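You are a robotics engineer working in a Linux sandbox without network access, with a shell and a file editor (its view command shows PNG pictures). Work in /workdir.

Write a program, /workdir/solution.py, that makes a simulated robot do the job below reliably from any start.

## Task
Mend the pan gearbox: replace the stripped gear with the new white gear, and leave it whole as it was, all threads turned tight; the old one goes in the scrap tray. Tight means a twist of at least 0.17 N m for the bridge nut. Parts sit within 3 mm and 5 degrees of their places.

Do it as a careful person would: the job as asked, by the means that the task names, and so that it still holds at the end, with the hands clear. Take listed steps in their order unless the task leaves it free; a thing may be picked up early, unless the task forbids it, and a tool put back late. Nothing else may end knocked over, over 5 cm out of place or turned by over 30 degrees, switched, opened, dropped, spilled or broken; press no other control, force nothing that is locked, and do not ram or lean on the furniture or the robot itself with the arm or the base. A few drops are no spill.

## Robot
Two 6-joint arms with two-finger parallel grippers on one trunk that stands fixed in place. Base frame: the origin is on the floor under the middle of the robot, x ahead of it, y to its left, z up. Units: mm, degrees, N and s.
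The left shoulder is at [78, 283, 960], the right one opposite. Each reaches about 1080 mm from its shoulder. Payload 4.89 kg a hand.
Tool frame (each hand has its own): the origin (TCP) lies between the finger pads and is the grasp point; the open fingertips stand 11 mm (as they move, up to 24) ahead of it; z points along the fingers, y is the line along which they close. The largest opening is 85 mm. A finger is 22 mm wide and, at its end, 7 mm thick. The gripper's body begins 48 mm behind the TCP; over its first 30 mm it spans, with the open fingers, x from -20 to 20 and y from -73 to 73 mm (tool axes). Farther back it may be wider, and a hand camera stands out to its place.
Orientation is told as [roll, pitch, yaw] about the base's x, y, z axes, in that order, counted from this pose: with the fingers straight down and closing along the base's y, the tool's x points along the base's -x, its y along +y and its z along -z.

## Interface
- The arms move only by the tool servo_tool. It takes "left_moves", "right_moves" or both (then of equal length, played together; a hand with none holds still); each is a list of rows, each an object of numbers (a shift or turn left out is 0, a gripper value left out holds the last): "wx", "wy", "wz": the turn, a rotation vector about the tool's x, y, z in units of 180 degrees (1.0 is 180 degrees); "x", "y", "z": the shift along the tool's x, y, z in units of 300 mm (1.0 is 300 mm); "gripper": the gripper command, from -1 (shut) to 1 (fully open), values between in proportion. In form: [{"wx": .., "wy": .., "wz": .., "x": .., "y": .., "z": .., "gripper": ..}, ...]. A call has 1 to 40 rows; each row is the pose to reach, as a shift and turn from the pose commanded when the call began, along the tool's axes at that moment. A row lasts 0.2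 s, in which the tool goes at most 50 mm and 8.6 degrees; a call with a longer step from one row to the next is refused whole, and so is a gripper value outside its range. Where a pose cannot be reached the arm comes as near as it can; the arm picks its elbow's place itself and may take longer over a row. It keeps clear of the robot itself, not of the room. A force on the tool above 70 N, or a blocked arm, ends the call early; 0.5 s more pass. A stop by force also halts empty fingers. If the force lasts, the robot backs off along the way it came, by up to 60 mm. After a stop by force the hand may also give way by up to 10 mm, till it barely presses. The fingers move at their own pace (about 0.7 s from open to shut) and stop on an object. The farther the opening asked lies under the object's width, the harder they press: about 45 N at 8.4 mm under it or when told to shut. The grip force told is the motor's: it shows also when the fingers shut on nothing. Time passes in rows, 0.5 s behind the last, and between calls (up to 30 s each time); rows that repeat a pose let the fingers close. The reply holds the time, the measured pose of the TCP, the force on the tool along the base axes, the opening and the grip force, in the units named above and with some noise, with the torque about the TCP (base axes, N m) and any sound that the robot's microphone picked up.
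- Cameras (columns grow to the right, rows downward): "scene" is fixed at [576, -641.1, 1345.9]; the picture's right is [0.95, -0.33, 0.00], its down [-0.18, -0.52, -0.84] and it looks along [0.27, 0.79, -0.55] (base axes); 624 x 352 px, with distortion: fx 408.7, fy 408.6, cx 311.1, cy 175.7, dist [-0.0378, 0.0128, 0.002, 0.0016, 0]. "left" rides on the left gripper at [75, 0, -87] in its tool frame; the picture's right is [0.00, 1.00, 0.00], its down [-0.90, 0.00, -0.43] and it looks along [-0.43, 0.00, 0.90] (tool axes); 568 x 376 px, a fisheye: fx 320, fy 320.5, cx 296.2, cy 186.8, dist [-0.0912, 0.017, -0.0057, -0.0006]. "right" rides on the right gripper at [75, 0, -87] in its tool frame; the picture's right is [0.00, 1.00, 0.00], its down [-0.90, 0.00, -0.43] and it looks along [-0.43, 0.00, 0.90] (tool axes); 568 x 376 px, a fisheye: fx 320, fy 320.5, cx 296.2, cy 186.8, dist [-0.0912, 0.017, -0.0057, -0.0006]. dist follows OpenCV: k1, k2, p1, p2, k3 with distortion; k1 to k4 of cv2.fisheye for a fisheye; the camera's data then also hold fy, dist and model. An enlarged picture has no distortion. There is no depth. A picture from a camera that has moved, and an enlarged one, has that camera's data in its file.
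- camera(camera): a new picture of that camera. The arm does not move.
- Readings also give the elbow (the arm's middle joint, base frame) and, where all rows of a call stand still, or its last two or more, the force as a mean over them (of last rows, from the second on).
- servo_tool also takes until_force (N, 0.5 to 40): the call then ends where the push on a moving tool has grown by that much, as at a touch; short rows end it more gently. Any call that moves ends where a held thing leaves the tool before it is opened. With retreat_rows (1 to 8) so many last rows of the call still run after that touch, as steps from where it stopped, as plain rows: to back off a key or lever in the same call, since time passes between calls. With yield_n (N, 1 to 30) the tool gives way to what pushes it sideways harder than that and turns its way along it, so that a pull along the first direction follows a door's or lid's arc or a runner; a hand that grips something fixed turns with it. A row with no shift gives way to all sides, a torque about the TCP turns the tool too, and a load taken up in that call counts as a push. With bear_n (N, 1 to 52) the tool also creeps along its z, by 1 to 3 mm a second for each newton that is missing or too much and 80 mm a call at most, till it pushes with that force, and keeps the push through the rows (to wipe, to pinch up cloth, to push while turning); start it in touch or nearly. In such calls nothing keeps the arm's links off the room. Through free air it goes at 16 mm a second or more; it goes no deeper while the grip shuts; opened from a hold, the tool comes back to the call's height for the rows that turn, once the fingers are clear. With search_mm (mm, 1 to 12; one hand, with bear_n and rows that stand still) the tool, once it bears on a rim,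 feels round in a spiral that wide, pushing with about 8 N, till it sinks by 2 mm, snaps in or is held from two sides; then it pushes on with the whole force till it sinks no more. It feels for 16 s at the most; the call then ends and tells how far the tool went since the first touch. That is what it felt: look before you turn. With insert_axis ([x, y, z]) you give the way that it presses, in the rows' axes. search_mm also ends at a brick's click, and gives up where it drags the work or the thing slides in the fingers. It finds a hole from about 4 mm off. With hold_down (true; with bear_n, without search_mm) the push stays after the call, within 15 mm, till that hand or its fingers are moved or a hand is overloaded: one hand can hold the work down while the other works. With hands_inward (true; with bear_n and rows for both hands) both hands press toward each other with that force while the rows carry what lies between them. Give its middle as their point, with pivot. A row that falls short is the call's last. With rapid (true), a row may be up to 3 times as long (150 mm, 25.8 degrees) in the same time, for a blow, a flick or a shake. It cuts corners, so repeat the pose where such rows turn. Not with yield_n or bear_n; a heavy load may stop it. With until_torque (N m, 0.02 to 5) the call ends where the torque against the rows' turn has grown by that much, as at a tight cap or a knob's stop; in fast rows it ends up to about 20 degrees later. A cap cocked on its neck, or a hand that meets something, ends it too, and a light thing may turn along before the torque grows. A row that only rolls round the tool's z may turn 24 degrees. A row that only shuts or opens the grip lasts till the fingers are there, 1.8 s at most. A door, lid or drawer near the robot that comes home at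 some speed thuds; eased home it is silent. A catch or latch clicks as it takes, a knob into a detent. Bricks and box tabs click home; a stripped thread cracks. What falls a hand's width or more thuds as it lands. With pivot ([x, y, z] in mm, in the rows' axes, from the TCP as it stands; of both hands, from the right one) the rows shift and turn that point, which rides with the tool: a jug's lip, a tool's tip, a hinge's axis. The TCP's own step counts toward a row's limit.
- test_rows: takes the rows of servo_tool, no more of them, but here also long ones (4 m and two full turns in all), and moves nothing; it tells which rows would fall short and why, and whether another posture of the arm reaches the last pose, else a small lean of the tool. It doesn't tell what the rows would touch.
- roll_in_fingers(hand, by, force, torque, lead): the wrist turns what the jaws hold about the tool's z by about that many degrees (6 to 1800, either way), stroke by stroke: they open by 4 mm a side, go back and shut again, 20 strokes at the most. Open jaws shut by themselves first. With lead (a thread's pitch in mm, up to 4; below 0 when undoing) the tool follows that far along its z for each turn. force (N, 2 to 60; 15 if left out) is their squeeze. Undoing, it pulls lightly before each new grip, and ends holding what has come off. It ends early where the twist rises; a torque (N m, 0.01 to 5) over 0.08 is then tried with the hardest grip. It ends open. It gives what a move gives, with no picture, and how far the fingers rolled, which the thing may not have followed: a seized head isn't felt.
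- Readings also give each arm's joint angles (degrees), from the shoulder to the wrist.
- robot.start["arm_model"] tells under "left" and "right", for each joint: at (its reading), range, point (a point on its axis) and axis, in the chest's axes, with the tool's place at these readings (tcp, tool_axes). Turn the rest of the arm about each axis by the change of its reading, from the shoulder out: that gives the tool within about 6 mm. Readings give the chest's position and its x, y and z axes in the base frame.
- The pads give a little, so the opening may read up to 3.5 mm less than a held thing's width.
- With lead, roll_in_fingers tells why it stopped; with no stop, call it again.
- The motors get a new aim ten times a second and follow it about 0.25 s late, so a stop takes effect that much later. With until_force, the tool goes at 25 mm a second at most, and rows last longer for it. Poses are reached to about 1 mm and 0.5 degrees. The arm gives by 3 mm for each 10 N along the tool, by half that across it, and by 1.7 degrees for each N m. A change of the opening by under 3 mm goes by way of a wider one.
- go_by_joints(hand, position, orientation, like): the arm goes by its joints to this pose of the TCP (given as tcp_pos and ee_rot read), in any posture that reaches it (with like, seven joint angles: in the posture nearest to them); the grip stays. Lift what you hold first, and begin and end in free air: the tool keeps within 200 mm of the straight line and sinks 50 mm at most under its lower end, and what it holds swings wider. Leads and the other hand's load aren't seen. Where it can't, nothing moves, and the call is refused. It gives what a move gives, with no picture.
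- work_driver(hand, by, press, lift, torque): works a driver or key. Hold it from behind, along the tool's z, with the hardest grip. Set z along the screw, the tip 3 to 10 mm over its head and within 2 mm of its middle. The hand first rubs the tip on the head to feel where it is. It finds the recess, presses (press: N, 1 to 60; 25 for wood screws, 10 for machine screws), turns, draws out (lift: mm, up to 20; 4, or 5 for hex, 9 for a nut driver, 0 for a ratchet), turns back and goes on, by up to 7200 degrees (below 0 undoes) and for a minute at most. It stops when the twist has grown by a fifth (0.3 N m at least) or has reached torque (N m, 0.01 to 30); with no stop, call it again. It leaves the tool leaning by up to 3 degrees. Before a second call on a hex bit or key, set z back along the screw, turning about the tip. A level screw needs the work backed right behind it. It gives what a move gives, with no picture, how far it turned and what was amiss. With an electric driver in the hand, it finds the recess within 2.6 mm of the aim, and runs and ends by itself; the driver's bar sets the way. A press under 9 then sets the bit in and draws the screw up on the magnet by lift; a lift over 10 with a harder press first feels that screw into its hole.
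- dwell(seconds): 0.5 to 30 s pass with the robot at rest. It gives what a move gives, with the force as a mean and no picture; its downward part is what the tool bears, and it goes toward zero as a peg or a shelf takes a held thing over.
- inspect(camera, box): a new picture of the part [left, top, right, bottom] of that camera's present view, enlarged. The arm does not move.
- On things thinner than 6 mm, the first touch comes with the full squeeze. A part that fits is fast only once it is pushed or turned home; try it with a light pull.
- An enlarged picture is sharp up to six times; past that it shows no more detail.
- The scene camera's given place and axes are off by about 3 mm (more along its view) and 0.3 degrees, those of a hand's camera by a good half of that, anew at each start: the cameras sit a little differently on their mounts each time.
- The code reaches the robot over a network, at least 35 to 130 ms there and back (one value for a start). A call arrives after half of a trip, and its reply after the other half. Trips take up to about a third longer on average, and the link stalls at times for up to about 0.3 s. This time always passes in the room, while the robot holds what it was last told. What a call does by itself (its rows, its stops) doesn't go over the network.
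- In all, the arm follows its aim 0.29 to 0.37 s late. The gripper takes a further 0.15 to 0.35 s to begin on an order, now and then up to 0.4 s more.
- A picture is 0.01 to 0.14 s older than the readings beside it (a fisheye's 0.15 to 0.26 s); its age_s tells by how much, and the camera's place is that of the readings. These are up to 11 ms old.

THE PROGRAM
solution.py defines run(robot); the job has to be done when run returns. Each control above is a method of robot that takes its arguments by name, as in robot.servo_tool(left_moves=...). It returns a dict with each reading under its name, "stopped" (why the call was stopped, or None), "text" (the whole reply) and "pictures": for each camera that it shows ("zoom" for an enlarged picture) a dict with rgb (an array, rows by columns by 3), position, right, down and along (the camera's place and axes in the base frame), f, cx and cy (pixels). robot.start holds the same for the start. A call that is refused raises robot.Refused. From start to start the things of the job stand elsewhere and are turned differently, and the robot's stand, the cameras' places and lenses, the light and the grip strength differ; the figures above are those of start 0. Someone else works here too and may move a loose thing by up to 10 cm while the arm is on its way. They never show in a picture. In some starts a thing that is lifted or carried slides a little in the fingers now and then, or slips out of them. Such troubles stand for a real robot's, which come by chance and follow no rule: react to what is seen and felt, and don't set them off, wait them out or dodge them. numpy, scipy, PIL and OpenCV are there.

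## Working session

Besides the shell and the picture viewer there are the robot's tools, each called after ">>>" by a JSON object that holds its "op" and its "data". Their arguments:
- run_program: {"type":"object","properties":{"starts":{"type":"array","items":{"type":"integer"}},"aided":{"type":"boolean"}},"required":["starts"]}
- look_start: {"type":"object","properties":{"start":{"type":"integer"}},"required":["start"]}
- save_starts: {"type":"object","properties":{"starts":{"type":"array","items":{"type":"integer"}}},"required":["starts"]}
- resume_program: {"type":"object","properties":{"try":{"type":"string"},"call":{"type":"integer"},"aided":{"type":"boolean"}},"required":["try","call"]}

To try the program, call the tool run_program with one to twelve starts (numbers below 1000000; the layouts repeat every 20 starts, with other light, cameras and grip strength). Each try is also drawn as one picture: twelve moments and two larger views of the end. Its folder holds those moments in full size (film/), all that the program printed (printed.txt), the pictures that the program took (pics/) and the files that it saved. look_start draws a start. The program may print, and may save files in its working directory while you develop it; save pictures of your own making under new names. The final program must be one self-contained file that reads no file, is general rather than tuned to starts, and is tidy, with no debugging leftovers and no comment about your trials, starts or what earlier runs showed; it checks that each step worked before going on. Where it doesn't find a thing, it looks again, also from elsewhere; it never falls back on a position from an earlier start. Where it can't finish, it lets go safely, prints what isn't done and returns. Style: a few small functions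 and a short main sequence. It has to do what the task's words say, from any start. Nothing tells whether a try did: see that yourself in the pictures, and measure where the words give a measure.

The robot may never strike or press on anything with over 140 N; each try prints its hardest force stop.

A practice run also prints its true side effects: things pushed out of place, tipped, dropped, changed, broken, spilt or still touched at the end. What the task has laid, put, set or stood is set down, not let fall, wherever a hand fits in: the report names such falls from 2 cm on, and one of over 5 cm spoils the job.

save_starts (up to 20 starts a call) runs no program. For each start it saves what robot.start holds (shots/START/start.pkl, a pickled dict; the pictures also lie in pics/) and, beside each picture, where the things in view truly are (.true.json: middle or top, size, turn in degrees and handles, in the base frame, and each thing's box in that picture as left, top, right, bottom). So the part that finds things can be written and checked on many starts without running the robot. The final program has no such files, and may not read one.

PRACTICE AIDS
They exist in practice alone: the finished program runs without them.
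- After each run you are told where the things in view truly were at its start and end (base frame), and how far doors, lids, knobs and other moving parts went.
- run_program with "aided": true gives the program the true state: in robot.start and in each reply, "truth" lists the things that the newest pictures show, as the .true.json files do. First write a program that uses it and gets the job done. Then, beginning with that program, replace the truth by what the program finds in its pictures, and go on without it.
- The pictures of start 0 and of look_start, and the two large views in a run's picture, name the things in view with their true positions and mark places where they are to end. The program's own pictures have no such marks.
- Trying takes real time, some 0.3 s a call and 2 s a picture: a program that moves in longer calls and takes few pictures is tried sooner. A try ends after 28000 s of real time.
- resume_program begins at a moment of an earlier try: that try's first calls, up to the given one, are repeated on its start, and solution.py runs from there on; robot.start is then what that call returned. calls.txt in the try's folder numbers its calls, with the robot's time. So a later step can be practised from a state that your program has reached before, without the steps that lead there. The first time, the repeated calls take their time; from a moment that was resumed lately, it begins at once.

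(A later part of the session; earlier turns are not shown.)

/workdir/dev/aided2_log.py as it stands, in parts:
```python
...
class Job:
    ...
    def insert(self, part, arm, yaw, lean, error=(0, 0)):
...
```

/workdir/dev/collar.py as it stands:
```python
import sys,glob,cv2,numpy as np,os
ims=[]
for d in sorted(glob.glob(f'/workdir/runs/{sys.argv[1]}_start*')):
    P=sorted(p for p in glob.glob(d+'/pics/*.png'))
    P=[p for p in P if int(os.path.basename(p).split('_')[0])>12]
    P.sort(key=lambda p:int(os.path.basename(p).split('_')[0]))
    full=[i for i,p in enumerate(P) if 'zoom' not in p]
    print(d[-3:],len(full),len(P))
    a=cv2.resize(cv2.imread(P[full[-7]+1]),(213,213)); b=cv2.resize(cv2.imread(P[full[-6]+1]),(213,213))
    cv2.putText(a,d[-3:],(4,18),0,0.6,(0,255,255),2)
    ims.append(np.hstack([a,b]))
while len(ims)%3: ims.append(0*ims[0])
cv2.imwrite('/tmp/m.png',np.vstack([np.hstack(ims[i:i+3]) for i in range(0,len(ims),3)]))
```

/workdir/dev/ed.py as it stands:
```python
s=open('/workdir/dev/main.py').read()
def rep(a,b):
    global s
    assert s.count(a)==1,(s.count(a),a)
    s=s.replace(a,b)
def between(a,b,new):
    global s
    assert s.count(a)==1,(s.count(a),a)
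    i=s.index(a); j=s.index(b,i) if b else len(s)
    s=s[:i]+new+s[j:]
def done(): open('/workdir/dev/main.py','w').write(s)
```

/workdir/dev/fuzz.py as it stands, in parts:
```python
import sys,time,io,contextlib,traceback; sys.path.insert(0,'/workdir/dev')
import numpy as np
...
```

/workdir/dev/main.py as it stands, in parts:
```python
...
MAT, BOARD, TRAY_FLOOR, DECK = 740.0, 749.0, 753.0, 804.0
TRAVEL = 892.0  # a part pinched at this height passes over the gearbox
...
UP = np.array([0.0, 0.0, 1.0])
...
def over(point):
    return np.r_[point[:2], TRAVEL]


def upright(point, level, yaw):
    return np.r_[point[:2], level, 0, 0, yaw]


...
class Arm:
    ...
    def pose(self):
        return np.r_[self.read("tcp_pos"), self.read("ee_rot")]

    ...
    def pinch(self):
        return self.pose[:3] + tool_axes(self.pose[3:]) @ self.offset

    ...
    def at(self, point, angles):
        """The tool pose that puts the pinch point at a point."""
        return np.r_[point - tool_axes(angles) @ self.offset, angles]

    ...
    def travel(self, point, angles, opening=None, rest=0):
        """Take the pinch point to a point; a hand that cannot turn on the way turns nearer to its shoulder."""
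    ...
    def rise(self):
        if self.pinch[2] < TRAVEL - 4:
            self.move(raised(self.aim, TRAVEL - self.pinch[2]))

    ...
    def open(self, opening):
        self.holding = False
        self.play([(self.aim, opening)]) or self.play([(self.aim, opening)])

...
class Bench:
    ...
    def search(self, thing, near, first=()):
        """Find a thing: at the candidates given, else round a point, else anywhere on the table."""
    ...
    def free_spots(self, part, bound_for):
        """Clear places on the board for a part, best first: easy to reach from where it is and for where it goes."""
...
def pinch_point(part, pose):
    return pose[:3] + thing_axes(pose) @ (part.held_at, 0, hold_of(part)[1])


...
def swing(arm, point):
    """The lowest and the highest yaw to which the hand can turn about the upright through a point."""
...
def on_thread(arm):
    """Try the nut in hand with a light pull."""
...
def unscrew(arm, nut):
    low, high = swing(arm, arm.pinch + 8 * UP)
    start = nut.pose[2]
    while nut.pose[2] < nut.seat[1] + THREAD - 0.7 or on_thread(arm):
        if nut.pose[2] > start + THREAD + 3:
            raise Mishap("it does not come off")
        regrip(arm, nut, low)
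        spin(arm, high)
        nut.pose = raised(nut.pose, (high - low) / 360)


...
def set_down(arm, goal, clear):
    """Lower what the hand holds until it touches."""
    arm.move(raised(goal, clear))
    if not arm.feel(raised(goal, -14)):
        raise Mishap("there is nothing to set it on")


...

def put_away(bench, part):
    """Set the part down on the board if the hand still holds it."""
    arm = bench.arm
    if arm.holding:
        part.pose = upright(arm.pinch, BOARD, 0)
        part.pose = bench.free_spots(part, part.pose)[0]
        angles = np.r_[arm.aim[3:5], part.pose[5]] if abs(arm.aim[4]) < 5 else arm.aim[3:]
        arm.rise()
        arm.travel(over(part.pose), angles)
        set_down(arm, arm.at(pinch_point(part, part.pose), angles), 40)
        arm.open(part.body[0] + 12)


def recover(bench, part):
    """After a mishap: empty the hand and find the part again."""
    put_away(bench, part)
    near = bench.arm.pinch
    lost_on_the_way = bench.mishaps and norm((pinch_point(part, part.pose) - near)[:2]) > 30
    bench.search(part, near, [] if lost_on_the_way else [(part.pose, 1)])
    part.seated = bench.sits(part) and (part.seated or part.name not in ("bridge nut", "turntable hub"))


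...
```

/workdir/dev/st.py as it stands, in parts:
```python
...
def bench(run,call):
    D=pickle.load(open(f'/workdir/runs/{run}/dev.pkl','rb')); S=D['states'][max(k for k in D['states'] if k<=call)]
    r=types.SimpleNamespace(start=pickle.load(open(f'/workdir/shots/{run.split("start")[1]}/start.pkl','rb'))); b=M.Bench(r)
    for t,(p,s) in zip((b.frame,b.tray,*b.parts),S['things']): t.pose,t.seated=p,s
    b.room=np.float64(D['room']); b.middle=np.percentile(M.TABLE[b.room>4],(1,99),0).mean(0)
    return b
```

```bash
cd /workdir; cat > /tmp/e4.py <<'EOF'
import sys; sys.path.insert(0,'/workdir/dev')
from ed import *
rep('swing(arm, arm.pinch + 8 * UP)','swing(arm, arm.pinch + 25 * UP)')
between('def put_away(bench, part):','def recover(','''def put_away(bench, part):
    """Empty the hand: set the part down on the board, unless it is a nut that its thread holds."""
    arm = bench.arm
    if arm.holding and not (part.name == "bridge nut" and arm.pinch[2] < TRAVEL - 15 and on_thread(arm)):
        part.pose = upright(arm.pinch, BOARD, 0)
        part.pose = bench.free_spots(part, part.pose)[0]
        angles = np.r_[arm.aim[3:5], part.pose[5]] if abs(arm.aim[4]) < 5 else arm.aim[3:]
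        arm.rise()
        arm.travel(over(part.pose), angles)
        set_down(arm, arm.at(pinch_point(part, part.pose), angles), 40)
    if arm.holding:
        arm.open(part.body[0] + 12)


''')
done()
EOF
python /tmp/e4.py && awk 'length>120' dev/main.py; timeout 570 dev/two fuzz.py 0 66 > /tmp/fuzz.txt 2>&1; sort -n /tmp/fuzz.txt | awk '$NF<5 || NF>9' | cut -c1-200 | paste - - - | head -70; wc -l /tmp/fuzz.txt
```

```text
2 [ 840. -104. -138.] 418 16 3.7 	4 [ 909. -180.  -99.] 434 17 0.3 	12 [872.  88. -81.] 434 17 2.9 
15 [ 869.  -49. -114.] 526 16 3.5 	22 [ 845. -107. -118.] 402 16 3.1 	28 [862. -83. -87.] 396 16 2.6 
35 [ 853.  -63. -121.] 441 16 0.5 	42 [ 860.  -98. -121.] 438 16 2.4 	44 [ 878. -191. -118.] 418 17 3.8 
52 [888.  71. -89.] 450 17 0.3 	55 [ 875.  -47. -114.] 443 16 1.8 	62 [ 853.  -86. -129.] 442 16 3.6 
64 [ 910. -180.  -93.] 422 17 1.6 		
66 /tmp/fuzz.txt
```

```bash
cd /workdir; cp dev/main.py solution.py; cp dev/main.py dev/main_032.py; (cd /tmp; python -c "import runpy; runpy.run_path('/workdir/solution.py')")
```

```text
(no output)
```

>>> {"op": "run_program", "data": {"starts": [508,608,620,641,663,685,706,727,750,771,793,815]}}

```text
start 508: the program ran to its end; ended at 920 s after 505 calls; force stops 0; side effects: none; picture: runs/032_start508/film.png
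truly, at the start (base frame, mm): gearbox frame middle [848.0, -97.0, 800.0], turned -99.0 degrees; white gear middle [961.0, -289.0, 758.0], turned 34.0 degrees; black gear middle [849.0, -95.0, 824.0], turned -99.0 degrees; output gear middle [844.0, -128.0, 838.0], turned -99.0 degrees; gearbox bridge middle [848.0, -97.0, 842.0], turned -99.0 degrees; bridge nut middle [861.0, -13.0, 851.0], turned -99.0 degrees; bridge nut middle [836.0, -181.0, 851.0], turned -99.0 degrees; turntable hub middle [844.0, -128.0, 853.0], turned -99.0 degrees; stripped gear middle [854.0, -61.0, 815.0], turned -99.0 degrees; scrap top [859.0, 127.0, 753.0], turned -40.0 degrees; scrap tray middle [859.0, 127.0, 759.0], turned -40.0 degrees; gearbox project board middle [841.0, -40.0, 748.0], turned -95.0 degrees
truly, at the end (base frame, mm): gearbox frame middle [849.0, -97.0, 800.0], turned -99.0 degrees; white gear middle [854.0, -61.0, 815.0], turned 84.0 degrees; black gear middle [849.0, -95.0, 824.0], turned -98.0 degrees; output gear middle [844.0, -127.0, 838.0], turned -158.0 degrees; gearbox bridge middle [849.0, -96.0, 842.0], turned -98.0 degrees; bridge nut middle [861.0, -13.0, 851.0], turned -61.0 degrees; bridge nut middle [836.0, -181.0, 851.0], turned -90.0 degrees; turntable hub middle [844.0, -127.0, 853.0], turned -98.0 degrees; stripped gear middle [861.0, 128.0, 762.0], turned -119.0 degrees; scrap top [859.0, 127.0, 753.0], turned -40.0 degrees
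Trouble with the output gear: it is not in the fingers.
Trouble with the bridge nut: it is not where it was.

start 608: the program ran to its end; ended at 956 s after 500 calls; force stops 0; side effects: none; picture: runs/032_start608/film.png
truly, at the start (base frame, mm): gearbox frame middle [848.0, -98.0, 800.0], turned -99.0 degrees; white gear middle [961.0, -289.0, 758.0], turned 34.0 degrees; black gear middle [849.0, -95.0, 824.0], turned -99.0 degrees; output gear middle [844.0, -128.0, 838.0], turned -99.0 degrees; gearbox bridge middle [848.0, -98.0, 842.0], turned -99.0 degrees; bridge nut middle [861.0, -14.0, 851.0], turned -99.0 degrees; bridge nut middle [836.0, -182.0, 851.0], turned -99.0 degrees; turntable hub middle [844.0, -128.0, 853.0], turned -99.0 degrees; stripped gear middle [854.0, -62.0, 815.0], turned -99.0 degrees; scrap top [859.0, 127.0, 753.0], turned -40.0 degrees; gearbox project board middle [841.0, -40.0, 748.0], turned -95.0 degrees
truly, at the end (base frame, mm): gearbox frame middle [848.0, -96.0, 800.0], turned -98.0 degrees; white gear middle [854.0, -60.0, 815.0], turned 82.0 degrees; black gear middle [849.0, -94.0, 824.0], turned -99.0 degrees; output gear middle [843.0, -127.0, 838.0], turned -98.0 degrees; gearbox bridge middle [849.0, -96.0, 842.0], turned -98.0 degrees; bridge nut middle [860.0, -12.0, 851.0], turned 156.0 degrees; bridge nut middle [836.0, -180.0, 851.0], turned -89.0 degrees; turntable hub middle [843.0, -127.0, 853.0], turned -97.0 degrees; stripped gear middle [858.0, 128.0, 762.0], turned -119.0 degrees; scrap top [859.0, 127.0, 753.0], turned -40.0 degrees

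start 620: the program ran to its end; ended at 855 s after 469 calls; force stops 0; side effects: none; picture: runs/032_start620/film.png
truly, at the start (base frame, mm): gearbox frame middle [824.0, 29.0, 800.0], turned -62.0 degrees; white gear middle [786.0, -183.0, 758.0], turned -17.0 degrees; black gear middle [822.0, 31.0, 824.0], turned -62.0 degrees; output gear middle [838.0, 1.0, 838.0], turned -62.0 degrees; gearbox bridge middle [824.0, 29.0, 842.0], turned -62.0 degrees; bridge nut middle [784.0, 104.0, 851.0], turned -62.0 degrees; bridge nut middle [863.0, -47.0, 851.0], turned -62.0 degrees; turntable hub middle [838.0, 1.0, 853.0], turned -62.0 degrees; stripped gear middle [807.0, 61.0, 815.0], turned -62.0 degrees; scrap top [865.0, 303.0, 753.0], turned -92.0 degrees
truly, at the end (base frame, mm): gearbox frame middle [824.0, 29.0, 800.0], turned -62.0 degrees; white gear middle [806.0, 61.0, 815.0], turned -62.0 degrees; black gear middle [822.0, 31.0, 824.0], turned -63.0 degrees; output gear middle [838.0, 1.0, 838.0], turned -58.0 degrees; gearbox bridge middle [824.0, 30.0, 842.0], turned -62.0 degrees; bridge nut middle [784.0, 104.0, 851.0], turned -51.0 degrees; bridge nut middle [863.0, -47.0, 851.0], turned -36.0 degrees; turntable hub middle [838.0, 1.0, 853.0], turned -62.0 degrees; stripped gear middle [864.0, 303.0, 762.0], turned -31.0 degrees; scrap top [865.0, 303.0, 753.0], turned -92.0 degrees
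Trouble with the bridge: it is not in the fingers.

start 641: the program ran to its end; ended at 876 s after 487 calls; force stops 0; side effects: none; picture: runs/032_start641/film.png
truly, at the start (base frame, mm): gearbox frame middle [859.0, 157.0, 800.0], turned -89.0 degrees; white gear middle [918.0, -85.0, 758.0], turned 97.0 degrees; black gear middle [859.0, 160.0, 824.0], turned -89.0 degrees; output gear middle [859.0, 126.0, 838.0], turned -89.0 degrees; gearbox bridge middle [859.0, 157.0, 842.0], turned -89.0 degrees; bridge nut middle [857.0, 242.0, 851.0], turned -89.0 degrees; bridge nut middle [860.0, 72.0, 851.0], turned -89.0 degrees; turntable hub middle [859.0, 126.0, 853.0], turned -89.0 degrees; stripped gear middle [858.0, 193.0, 815.0], turned -89.0 degrees; scrap top [836.0, 363.0, 753.0], turned -80.0 degrees; scrap tray middle [836.0, 363.0, 759.0], turned -80.0 degrees
truly, at the end (base frame, mm): gearbox frame middle [859.0, 157.0, 800.0], turned -89.0 degrees; white gear middle [858.0, 194.0, 815.0], turned 25.0 degrees; spacer collar middle [858.0, 194.0, 831.0], turned -88.0 degrees; black gear middle [859.0, 160.0, 824.0], turned -89.0 degrees; output gear middle [860.0, 127.0, 838.0], turned -89.0 degrees; gearbox bridge middle [860.0, 158.0, 842.0], turned -89.0 degrees; bridge nut middle [858.0, 242.0, 851.0], turned -38.0 degrees; bridge nut middle [860.0, 72.0, 851.0], turned -72.0 degrees; turntable hub middle [860.0, 127.0, 853.0], turned -134.0 degrees; stripped gear middle [835.0, 364.0, 762.0], turned -31.0 degrees; scrap top [836.0, 363.0, 753.0], turned -80.0 degrees; gearbox project board middle [802.0, 184.0, 748.0], turned -96.0 degrees
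Trouble with the turntable hub: it is not where it was.

start 663: the program ran to its end; ended at 831 s after 455 calls; force stops 0; side effects: none; picture: runs/032_start663/film.png
truly, at the start (base frame, mm): gearbox frame middle [825.0, 43.0, 800.0], turned -108.0 degrees; white gear middle [859.0, -145.0, 758.0], turned -82.0 degrees; black gear middle [826.0, 46.0, 824.0], turned -108.0 degrees; output gear middle [815.0, 14.0, 838.0], turned -108.0 degrees; gearbox bridge middle [825.0, 43.0, 842.0], turned -108.0 degrees; bridge nut middle [852.0, 124.0, 851.0], turned -108.0 degrees; bridge nut middle [798.0, -37.0, 851.0], turned -108.0 degrees; turntable hub middle [815.0, 14.0, 853.0], turned -108.0 degrees; stripped gear middle [837.0, 78.0, 815.0], turned -108.0 degrees; scrap top [846.0, 257.0, 753.0], turned -90.0 degrees; scrap tray middle [846.0, 257.0, 759.0], turned -90.0 degrees; gearbox project board middle [779.0, 2.0, 748.0], turned -90.0 degrees
truly, at the end (base frame, mm): gearbox frame middle [826.0, 44.0, 800.0], turned -108.0 degrees; white gear middle [837.0, 79.0, 815.0], turned -48.0 degrees; black gear middle [827.0, 47.0, 824.0], turned -108.0 degrees; output gear middle [816.0, 15.0, 838.0], turned -112.0 degrees; gearbox bridge middle [826.0, 44.0, 842.0], turned -109.0 degrees; bridge nut middle [852.0, 125.0, 851.0], turned -53.0 degrees; bridge nut middle [799.0, -36.0, 851.0], turned -161.0 degrees; turntable hub middle [816.0, 15.0, 853.0], turned -108.0 degrees; stripped gear middle [844.0, 259.0, 762.0], turned -150.0 degrees; scrap top [846.0, 257.0, 753.0], turned -90.0 degrees
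Trouble with the output gear: it is not in the fingers.

start 685: the program ran to its end; ended at 892 s after 489 calls; force stops 0; side effects: none; picture: runs/032_start685/film.png
truly, at the start (base frame, mm): gearbox frame middle [876.0, 164.0, 800.0], turned -97.0 degrees; white gear middle [900.0, -69.0, 758.0], turned -95.0 degrees; spacer collar middle [880.0, 201.0, 831.0], turned -97.0 degrees; black gear middle [876.0, 167.0, 824.0], turned -97.0 degrees; output gear middle [872.0, 134.0, 838.0], turned -97.0 degrees; gearbox bridge middle [876.0, 164.0, 842.0], turned -97.0 degrees; bridge nut middle [885.0, 249.0, 851.0], turned -97.0 degrees; bridge nut middle [866.0, 80.0, 851.0], turned -97.0 degrees; turntable hub middle [872.0, 134.0, 853.0], turned -97.0 degrees; stripped gear middle [880.0, 201.0, 815.0], turned -97.0 degrees; scrap top [924.0, 363.0, 753.0], turned -95.0 degrees
truly, at the end (base frame, mm): gearbox frame middle [876.0, 165.0, 800.0], turned -97.0 degrees; white gear middle [880.0, 201.0, 815.0], turned -36.0 degrees; spacer collar middle [880.0, 201.0, 831.0], turned -72.0 degrees; black gear middle [877.0, 168.0, 824.0], turned -96.0 degrees; output gear middle [872.0, 135.0, 838.0], turned -97.0 degrees; gearbox bridge middle [877.0, 166.0, 842.0], turned -97.0 degrees; bridge nut middle [886.0, 249.0, 851.0], turned -80.0 degrees; bridge nut middle [866.0, 81.0, 851.0], turned -79.0 degrees; turntable hub middle [872.0, 135.0, 853.0], turned -96.0 degrees; stripped gear middle [923.0, 363.0, 762.0], turned -149.0 degrees; scrap top [924.0, 363.0, 753.0], turned -95.0 degrees
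Trouble with the spacer collar: it is not where it was.

start 706: the program ran to its end; ended at 895 s after 499 calls; force stops 0; side effects: none; picture: runs/032_start706/film.png
truly, at the start (base frame, mm): gearbox frame middle [799.0, 46.0, 800.0], turned -56.0 degrees; white gear middle [818.0, -253.0, 758.0], turned 69.0 degrees; black gear middle [797.0, 48.0, 824.0], turned -56.0 degrees; output gear middle [817.0, 21.0, 838.0], turned -56.0 degrees; gearbox bridge middle [799.0, 46.0, 842.0], turned -56.0 degrees; bridge nut middle [751.0, 116.0, 851.0], turned -56.0 degrees; bridge nut middle [847.0, -24.0, 851.0], turned -56.0 degrees; turntable hub middle [817.0, 21.0, 853.0], turned -56.0 degrees; stripped gear middle [778.0, 76.0, 815.0], turned -56.0 degrees; scrap top [848.0, 260.0, 753.0], turned -92.0 degrees; scrap tray middle [848.0, 260.0, 759.0], turned -92.0 degrees; gearbox project board middle [774.0, 8.0, 748.0], turned -92.0 degrees
truly, at the end (base frame, mm): gearbox frame middle [799.0, 46.0, 800.0], turned -56.0 degrees; white gear middle [778.0, 77.0, 815.0], turned 64.0 degrees; spacer collar middle [779.0, 77.0, 831.0], turned -70.0 degrees; black gear middle [797.0, 49.0, 824.0], turned -61.0 degrees; output gear middle [817.0, 21.0, 838.0], turned -56.0 degrees; gearbox bridge middle [799.0, 47.0, 842.0], turned -56.0 degrees; bridge nut middle [751.0, 116.0, 851.0], turned 134.0 degrees; bridge nut middle [847.0, -24.0, 851.0], turned -83.0 degrees; turntable hub middle [817.0, 21.0, 853.0], turned -56.0 degrees; stripped gear middle [848.0, 261.0, 762.0], turned -31.0 degrees; scrap top [848.0, 260.0, 753.0], turned -92.0 degrees

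start 727: the program ran to its end; ended at 922 s after 523 calls; force stops 0; side effects: none; picture: runs/032_start727/film.png
truly, at the start (base frame, mm): gearbox frame middle [828.0, -63.0, 800.0], turned -59.0 degrees; white gear middle [861.0, -300.0, 758.0], turned 54.0 degrees; black gear middle [826.0, -61.0, 824.0], turned -59.0 degrees; output gear middle [843.0, -90.0, 838.0], turned -59.0 degrees; gearbox bridge middle [828.0, -63.0, 842.0], turned -59.0 degrees; bridge nut middle [784.0, 10.0, 851.0], turned -59.0 degrees; bridge nut middle [871.0, -136.0, 851.0], turned -59.0 degrees; turntable hub middle [843.0, -90.0, 853.0], turned -59.0 degrees; stripped gear middle [809.0, -32.0, 815.0], turned -59.0 degrees; scrap top [827.0, 130.0, 753.0], turned -162.0 degrees; scrap tray middle [827.0, 130.0, 759.0], turned -162.0 degrees; gearbox project board middle [836.0, -30.0, 748.0], turned -89.0 degrees
truly, at the end (base frame, mm): gearbox frame middle [827.0, -63.0, 800.0], turned -60.0 degrees; white gear middle [809.0, -31.0, 815.0], turned 2.0 degrees; spacer collar middle [809.0, -31.0, 831.0], turned -59.0 degrees; black gear middle [826.0, -60.0, 824.0], turned -60.0 degrees; output gear middle [843.0, -89.0, 838.0], turned -59.0 degrees; gearbox bridge middle [828.0, -62.0, 842.0], turned -60.0 degrees; bridge nut middle [784.0, 10.0, 851.0], turned -104.0 degrees; bridge nut middle [871.0, -136.0, 851.0], turned -6.0 degrees; turntable hub middle [843.0, -89.0, 853.0], turned -59.0 degrees; stripped gear middle [826.0, 131.0, 762.0], turned -30.0 degrees; scrap top [827.0, 130.0, 753.0], turned -162.0 degrees
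Trouble with the bridge nut: it is not where it was.

start 750: the program ran to its end; ended at 889 s after 493 calls; force stops 0; side effects: none; picture: runs/032_start750/film.png
truly, at the start (base frame, mm): gearbox frame middle [829.0, 75.0, 800.0], turned -99.0 degrees; white gear middle [901.0, -225.0, 758.0], turned -95.0 degrees; black gear middle [830.0, 78.0, 824.0], turned -99.0 degrees; output gear middle [824.0, 44.0, 838.0], turned -99.0 degrees; gearbox bridge middle [829.0, 75.0, 842.0], turned -99.0 degrees; bridge nut middle [843.0, 159.0, 851.0], turned -99.0 degrees; bridge nut middle [816.0, -9.0, 851.0], turned -99.0 degrees; turntable hub middle [824.0, 44.0, 853.0], turned -99.0 degrees; stripped gear middle [835.0, 111.0, 815.0], turned -99.0 degrees; scrap top [888.0, 290.0, 753.0], turned -91.0 degrees; scrap tray middle [888.0, 290.0, 759.0], turned -91.0 degrees
truly, at the end (base frame, mm): gearbox frame middle [830.0, 75.0, 800.0], turned -99.0 degrees; white gear middle [836.0, 111.0, 815.0], turned -39.0 degrees; black gear middle [830.0, 78.0, 824.0], turned -99.0 degrees; output gear middle [825.0, 45.0, 838.0], turned -99.0 degrees; gearbox bridge middle [830.0, 76.0, 842.0], turned -99.0 degrees; bridge nut middle [843.0, 159.0, 851.0], turned -41.0 degrees; bridge nut middle [816.0, -8.0, 851.0], turned -108.0 degrees; turntable hub middle [825.0, 45.0, 853.0], turned -99.0 degrees; stripped gear middle [887.0, 292.0, 762.0], turned -149.0 degrees; scrap top [888.0, 290.0, 753.0], turned -91.0 degrees

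start 771: the program ran to its end; ended at 912 s after 497 calls; force stops 0; side effects: none; picture: runs/032_start771/film.png
truly, at the start (base frame, mm): gearbox frame middle [834.0, -73.0, 800.0], turned -74.0 degrees; white gear middle [879.0, -305.0, 758.0], turned 139.0 degrees; black gear middle [833.0, -70.0, 824.0], turned -74.0 degrees; output gear middle [842.0, -102.0, 838.0], turned -74.0 degrees; gearbox bridge middle [834.0, -73.0, 842.0], turned -74.0 degrees; bridge nut middle [811.0, 9.0, 851.0], turned -74.0 degrees; bridge nut middle [857.0, -154.0, 851.0], turned -74.0 degrees; turntable hub middle [842.0, -102.0, 853.0], turned -74.0 degrees; stripped gear middle [824.0, -37.0, 815.0], turned -74.0 degrees; scrap top [809.0, 133.0, 753.0], turned 101.0 degrees; scrap tray middle [809.0, 133.0, 759.0], turned 101.0 degrees; blue wiping cloth middle [975.0, -538.0, 754.0], its own corners [[1101.0, -649.0, 741.0], [1103.0, -458.0, 741.0], [851.0, -447.0, 741.0], [845.0, -606.0, 741.0]], 45% lying open
truly, at the end (base frame, mm): gearbox frame middle [834.0, -72.0, 800.0], turned -75.0 degrees; white gear middle [825.0, -36.0, 815.0], turned 105.0 degrees; spacer collar middle [825.0, -37.0, 831.0], turned -75.0 degrees; black gear middle [834.0, -69.0, 824.0], turned -75.0 degrees; output gear middle [843.0, -102.0, 838.0], turned -75.0 degrees; gearbox bridge middle [834.0, -73.0, 842.0], turned -75.0 degrees; bridge nut middle [812.0, 10.0, 851.0], turned -92.0 degrees; bridge nut middle [857.0, -154.0, 851.0], turned -28.0 degrees; turntable hub middle [843.0, -102.0, 853.0], turned -74.0 degrees; stripped gear middle [808.0, 134.0, 762.0], turned -31.0 degrees; scrap top [809.0, 133.0, 753.0], turned 101.0 degrees

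start 793: the program ran to its end; ended at 905 s after 491 calls; force stops 0; side effects: none; picture: runs/032_start793/film.png
truly, at the start (base frame, mm): gearbox frame middle [831.0, -29.0, 800.0], turned -119.0 degrees; white gear middle [993.0, -168.0, 754.0], turned 92.0 degrees; black gear middle [832.0, -26.0, 824.0], turned -119.0 degrees; output gear middle [816.0, -56.0, 838.0], turned -119.0 degrees; gearbox bridge middle [831.0, -29.0, 842.0], turned -119.0 degrees; bridge nut middle [872.0, 46.0, 851.0], turned -119.0 degrees; bridge nut middle [790.0, -103.0, 851.0], turned -119.0 degrees; turntable hub middle [816.0, -56.0, 853.0], turned -119.0 degrees; stripped gear middle [848.0, 3.0, 815.0], turned -119.0 degrees; scrap top [906.0, 262.0, 753.0], turned -93.0 degrees; gearbox project board middle [829.0, 10.0, 748.0], turned -93.0 degrees; scrap tray middle [906.0, 262.0, 759.0], turned -93.0 degrees
truly, at the end (base frame, mm): gearbox frame middle [831.0, -28.0, 800.0], turned -119.0 degrees; white gear middle [848.0, 4.0, 815.0], turned 121.0 degrees; black gear middle [832.0, -25.0, 824.0], turned -118.0 degrees; output gear middle [816.0, -56.0, 838.0], turned -118.0 degrees; gearbox bridge middle [831.0, -27.0, 842.0], turned -119.0 degrees; bridge nut middle [871.0, 47.0, 851.0], turned -109.0 degrees; bridge nut middle [790.0, -103.0, 851.0], turned -92.0 degrees; turntable hub middle [816.0, -56.0, 853.0], turned -119.0 degrees; stripped gear middle [905.0, 263.0, 762.0], turned -149.0 degrees; scrap top [906.0, 262.0, 753.0], turned -93.0 degrees
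Trouble with the white gear: it is not where it was.

start 815: the program ran to its end; ended at 1169 s after 663 calls; force stops 0; side effects: none; picture: runs/032_start815/film.png
truly, at the start (base frame, mm): gearbox frame middle [860.0, -62.0, 800.0], turned -120.0 degrees; white gear middle [919.0, -279.0, 758.0], turned 14.0 degrees; black gear middle [861.0, -60.0, 824.0], turned -120.0 degrees; output gear middle [844.0, -89.0, 838.0], turned -120.0 degrees; gearbox bridge middle [860.0, -62.0, 842.0], turned -120.0 degrees; bridge nut middle [903.0, 11.0, 851.0], turned -120.0 degrees; bridge nut middle [817.0, -136.0, 851.0], turned -120.0 degrees; turntable hub middle [844.0, -89.0, 853.0], turned -120.0 degrees; stripped gear middle [878.0, -31.0, 815.0], turned -120.0 degrees; scrap top [836.0, 149.0, 753.0], turned 57.0 degrees; scrap tray middle [836.0, 149.0, 759.0], turned 57.0 degrees
truly, at the end (base frame, mm): gearbox frame middle [860.0, -61.0, 800.0], turned -120.0 degrees; white gear middle [879.0, -29.0, 815.0], turned 61.0 degrees; spacer collar middle [878.0, -30.0, 831.0], turned -113.0 degrees; black gear middle [861.0, -58.0, 824.0], turned -120.0 degrees; output gear middle [844.0, -88.0, 838.0], turned -120.0 degrees; gearbox bridge middle [859.0, -61.0, 842.0], turned -120.0 degrees; bridge nut middle [903.0, 12.0, 851.0], turned -110.0 degrees; bridge nut middle [817.0, -135.0, 851.0], turned -65.0 degrees; turntable hub middle [844.0, -88.0, 853.0], turned -121.0 degrees; stripped gear middle [834.0, 150.0, 762.0], turned -148.0 degrees; scrap top [836.0, 149.0, 753.0], turned 57.0 degrees
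```

```bash
cd /workdir; python dev/collar.py 032 | tr '\n' ';'; python - <<'EOF'
import re,glob,numpy as np
out=[]
for f in sorted(glob.glob('/workdir/runs/02[26]_start*/log.txt')):
    L=[l for l in open(f) if 'is_tight' in l]
    v=[]
    for l in L:
        m=re.search(r'r\d+ \[(.*?)\] F \[(.*?)\] Tz (\S+)',l); p=np.array(m[1].split(),float); F=np.array(m[2].split(),float)
        from scipy.spatial.transform import Rotation as R
        r=(R.from_euler('xyz',p[3:],degrees=True).as_matrix()*[-1,1,-1])@[0,0,17.4]
        v.append((float(m[3]),float(m[3])-np.cross(r,F)[2],p[4],np.hypot(*F[:2])))
    for i in range(0,len(v)-5,6):
        a=np.array(v[i:i+6])
        if a[2:,0].mean()>.19: out.append(f"{f[14:25]} mean {a[2:,0].mean():.2f} about nut {a[2:,1].mean():.2f} max {a[:,1].max():.2f} lean {a[0,2]:.0f} F {a[2:,3].mean():.0f}")
print(len(out)); print('\n'.join(' | '.join(out[i:i+2]) for i in range(0,len(out),2)))
EOF
```

```text
508 9 56;608 9 48;620 9 49;641 9 56;663 9 49;685 9 53;706 9 48;727 9 53;750 9 48;771 9 48;793 9 56;815 9 50;33
022_start60 mean 0.24 about nut 0.26 max 0.31 lean 0 F 1 | 022_start60 mean 0.25 about nut 0.26 max 0.37 lean 0 F 1
022_start61 mean 0.29 about nut 0.31 max 0.41 lean -0 F 1 | 022_start61 mean 0.24 about nut 0.23 max 0.27 lean 0 F 1
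022_start63 mean 0.31 about nut 0.33 max 0.36 lean -0 F 1 | 022_start63 mean 0.25 about nut 0.28 max 0.37 lean 0 F 1
022_start66 mean 0.26 about nut 0.27 max 0.34 lean -0 F 2 | 022_start66 mean 0.23 about nut 0.28 max 0.40 lean -0 F 1
022_start73 mean 0.28 about nut 0.26 max 0.38 lean -0 F 1 | 022_start73 mean 0.29 about nut 0.33 max 0.40 lean -0 F 1
022_start73 mean 0.23 about nut 0.22 max 0.32 lean 0 F 1 | 022_start76 mean 0.29 about nut 0.23 max 0.40 lean 0 F 2
022_start76 mean 0.37 about nut 0.44 max 0.65 lean 0 F 1 | 022_start79 mean 0.24 about nut 0.22 max 0.23 lean 0 F 1
022_start79 mean 0.25 about nut 0.31 max 0.41 lean 0 F 2 | 026_start64 mean 0.25 about nut -7.28 max 0.81 lean -15 F 2
026_start64 mean 0.22 about nut 0.22 max 0.33 lean 0 F 1 | 026_start65 mean 0.26 about nut 0.24 max 0.28 lean 0 F 1
026_start65 mean 0.24 about nut 0.21 max 0.25 lean -0 F 1 | 026_start67 mean 0.26 about nut 0.26 max 0.31 lean 0 F 1
026_start67 mean 0.24 about nut 0.26 max 0.34 lean 0 F 2 | 026_start70 mean 0.41 about nut 0.40 max 0.45 lean 0 F 1
026_start70 mean 0.31 about nut 0.31 max 0.39 lean 0 F 1 | 026_start71 mean 0.29 about nut 0.48 max 0.70 lean -0 F 3
026_start71 mean 0.25 about nut 0.25 max 0.38 lean -0 F 3 | 026_start74 mean 0.21 about nut 0.21 max 0.32 lean -0 F 1
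026_start74 mean 0.25 about nut 0.25 max 0.32 lean -0 F 2 | 026_start78 mean 0.30 about nut 0.30 max 0.37 lean 0 F 1
026_start78 mean 0.26 about nut 0.25 max 0.31 lean 0 F 1 | 026_start88 mean 0.26 about nut 0.25 max 0.26 lean 0 F 1
026_start88 mean 0.28 about nut 0.28 max 0.33 lean -0 F 1 | 026_start92 mean 0.28 about nut 0.31 max 0.60 lean -0 F 3
026_start92 mean 0.29 about nut -3.34 max 19.64 lean -15 F 3
```

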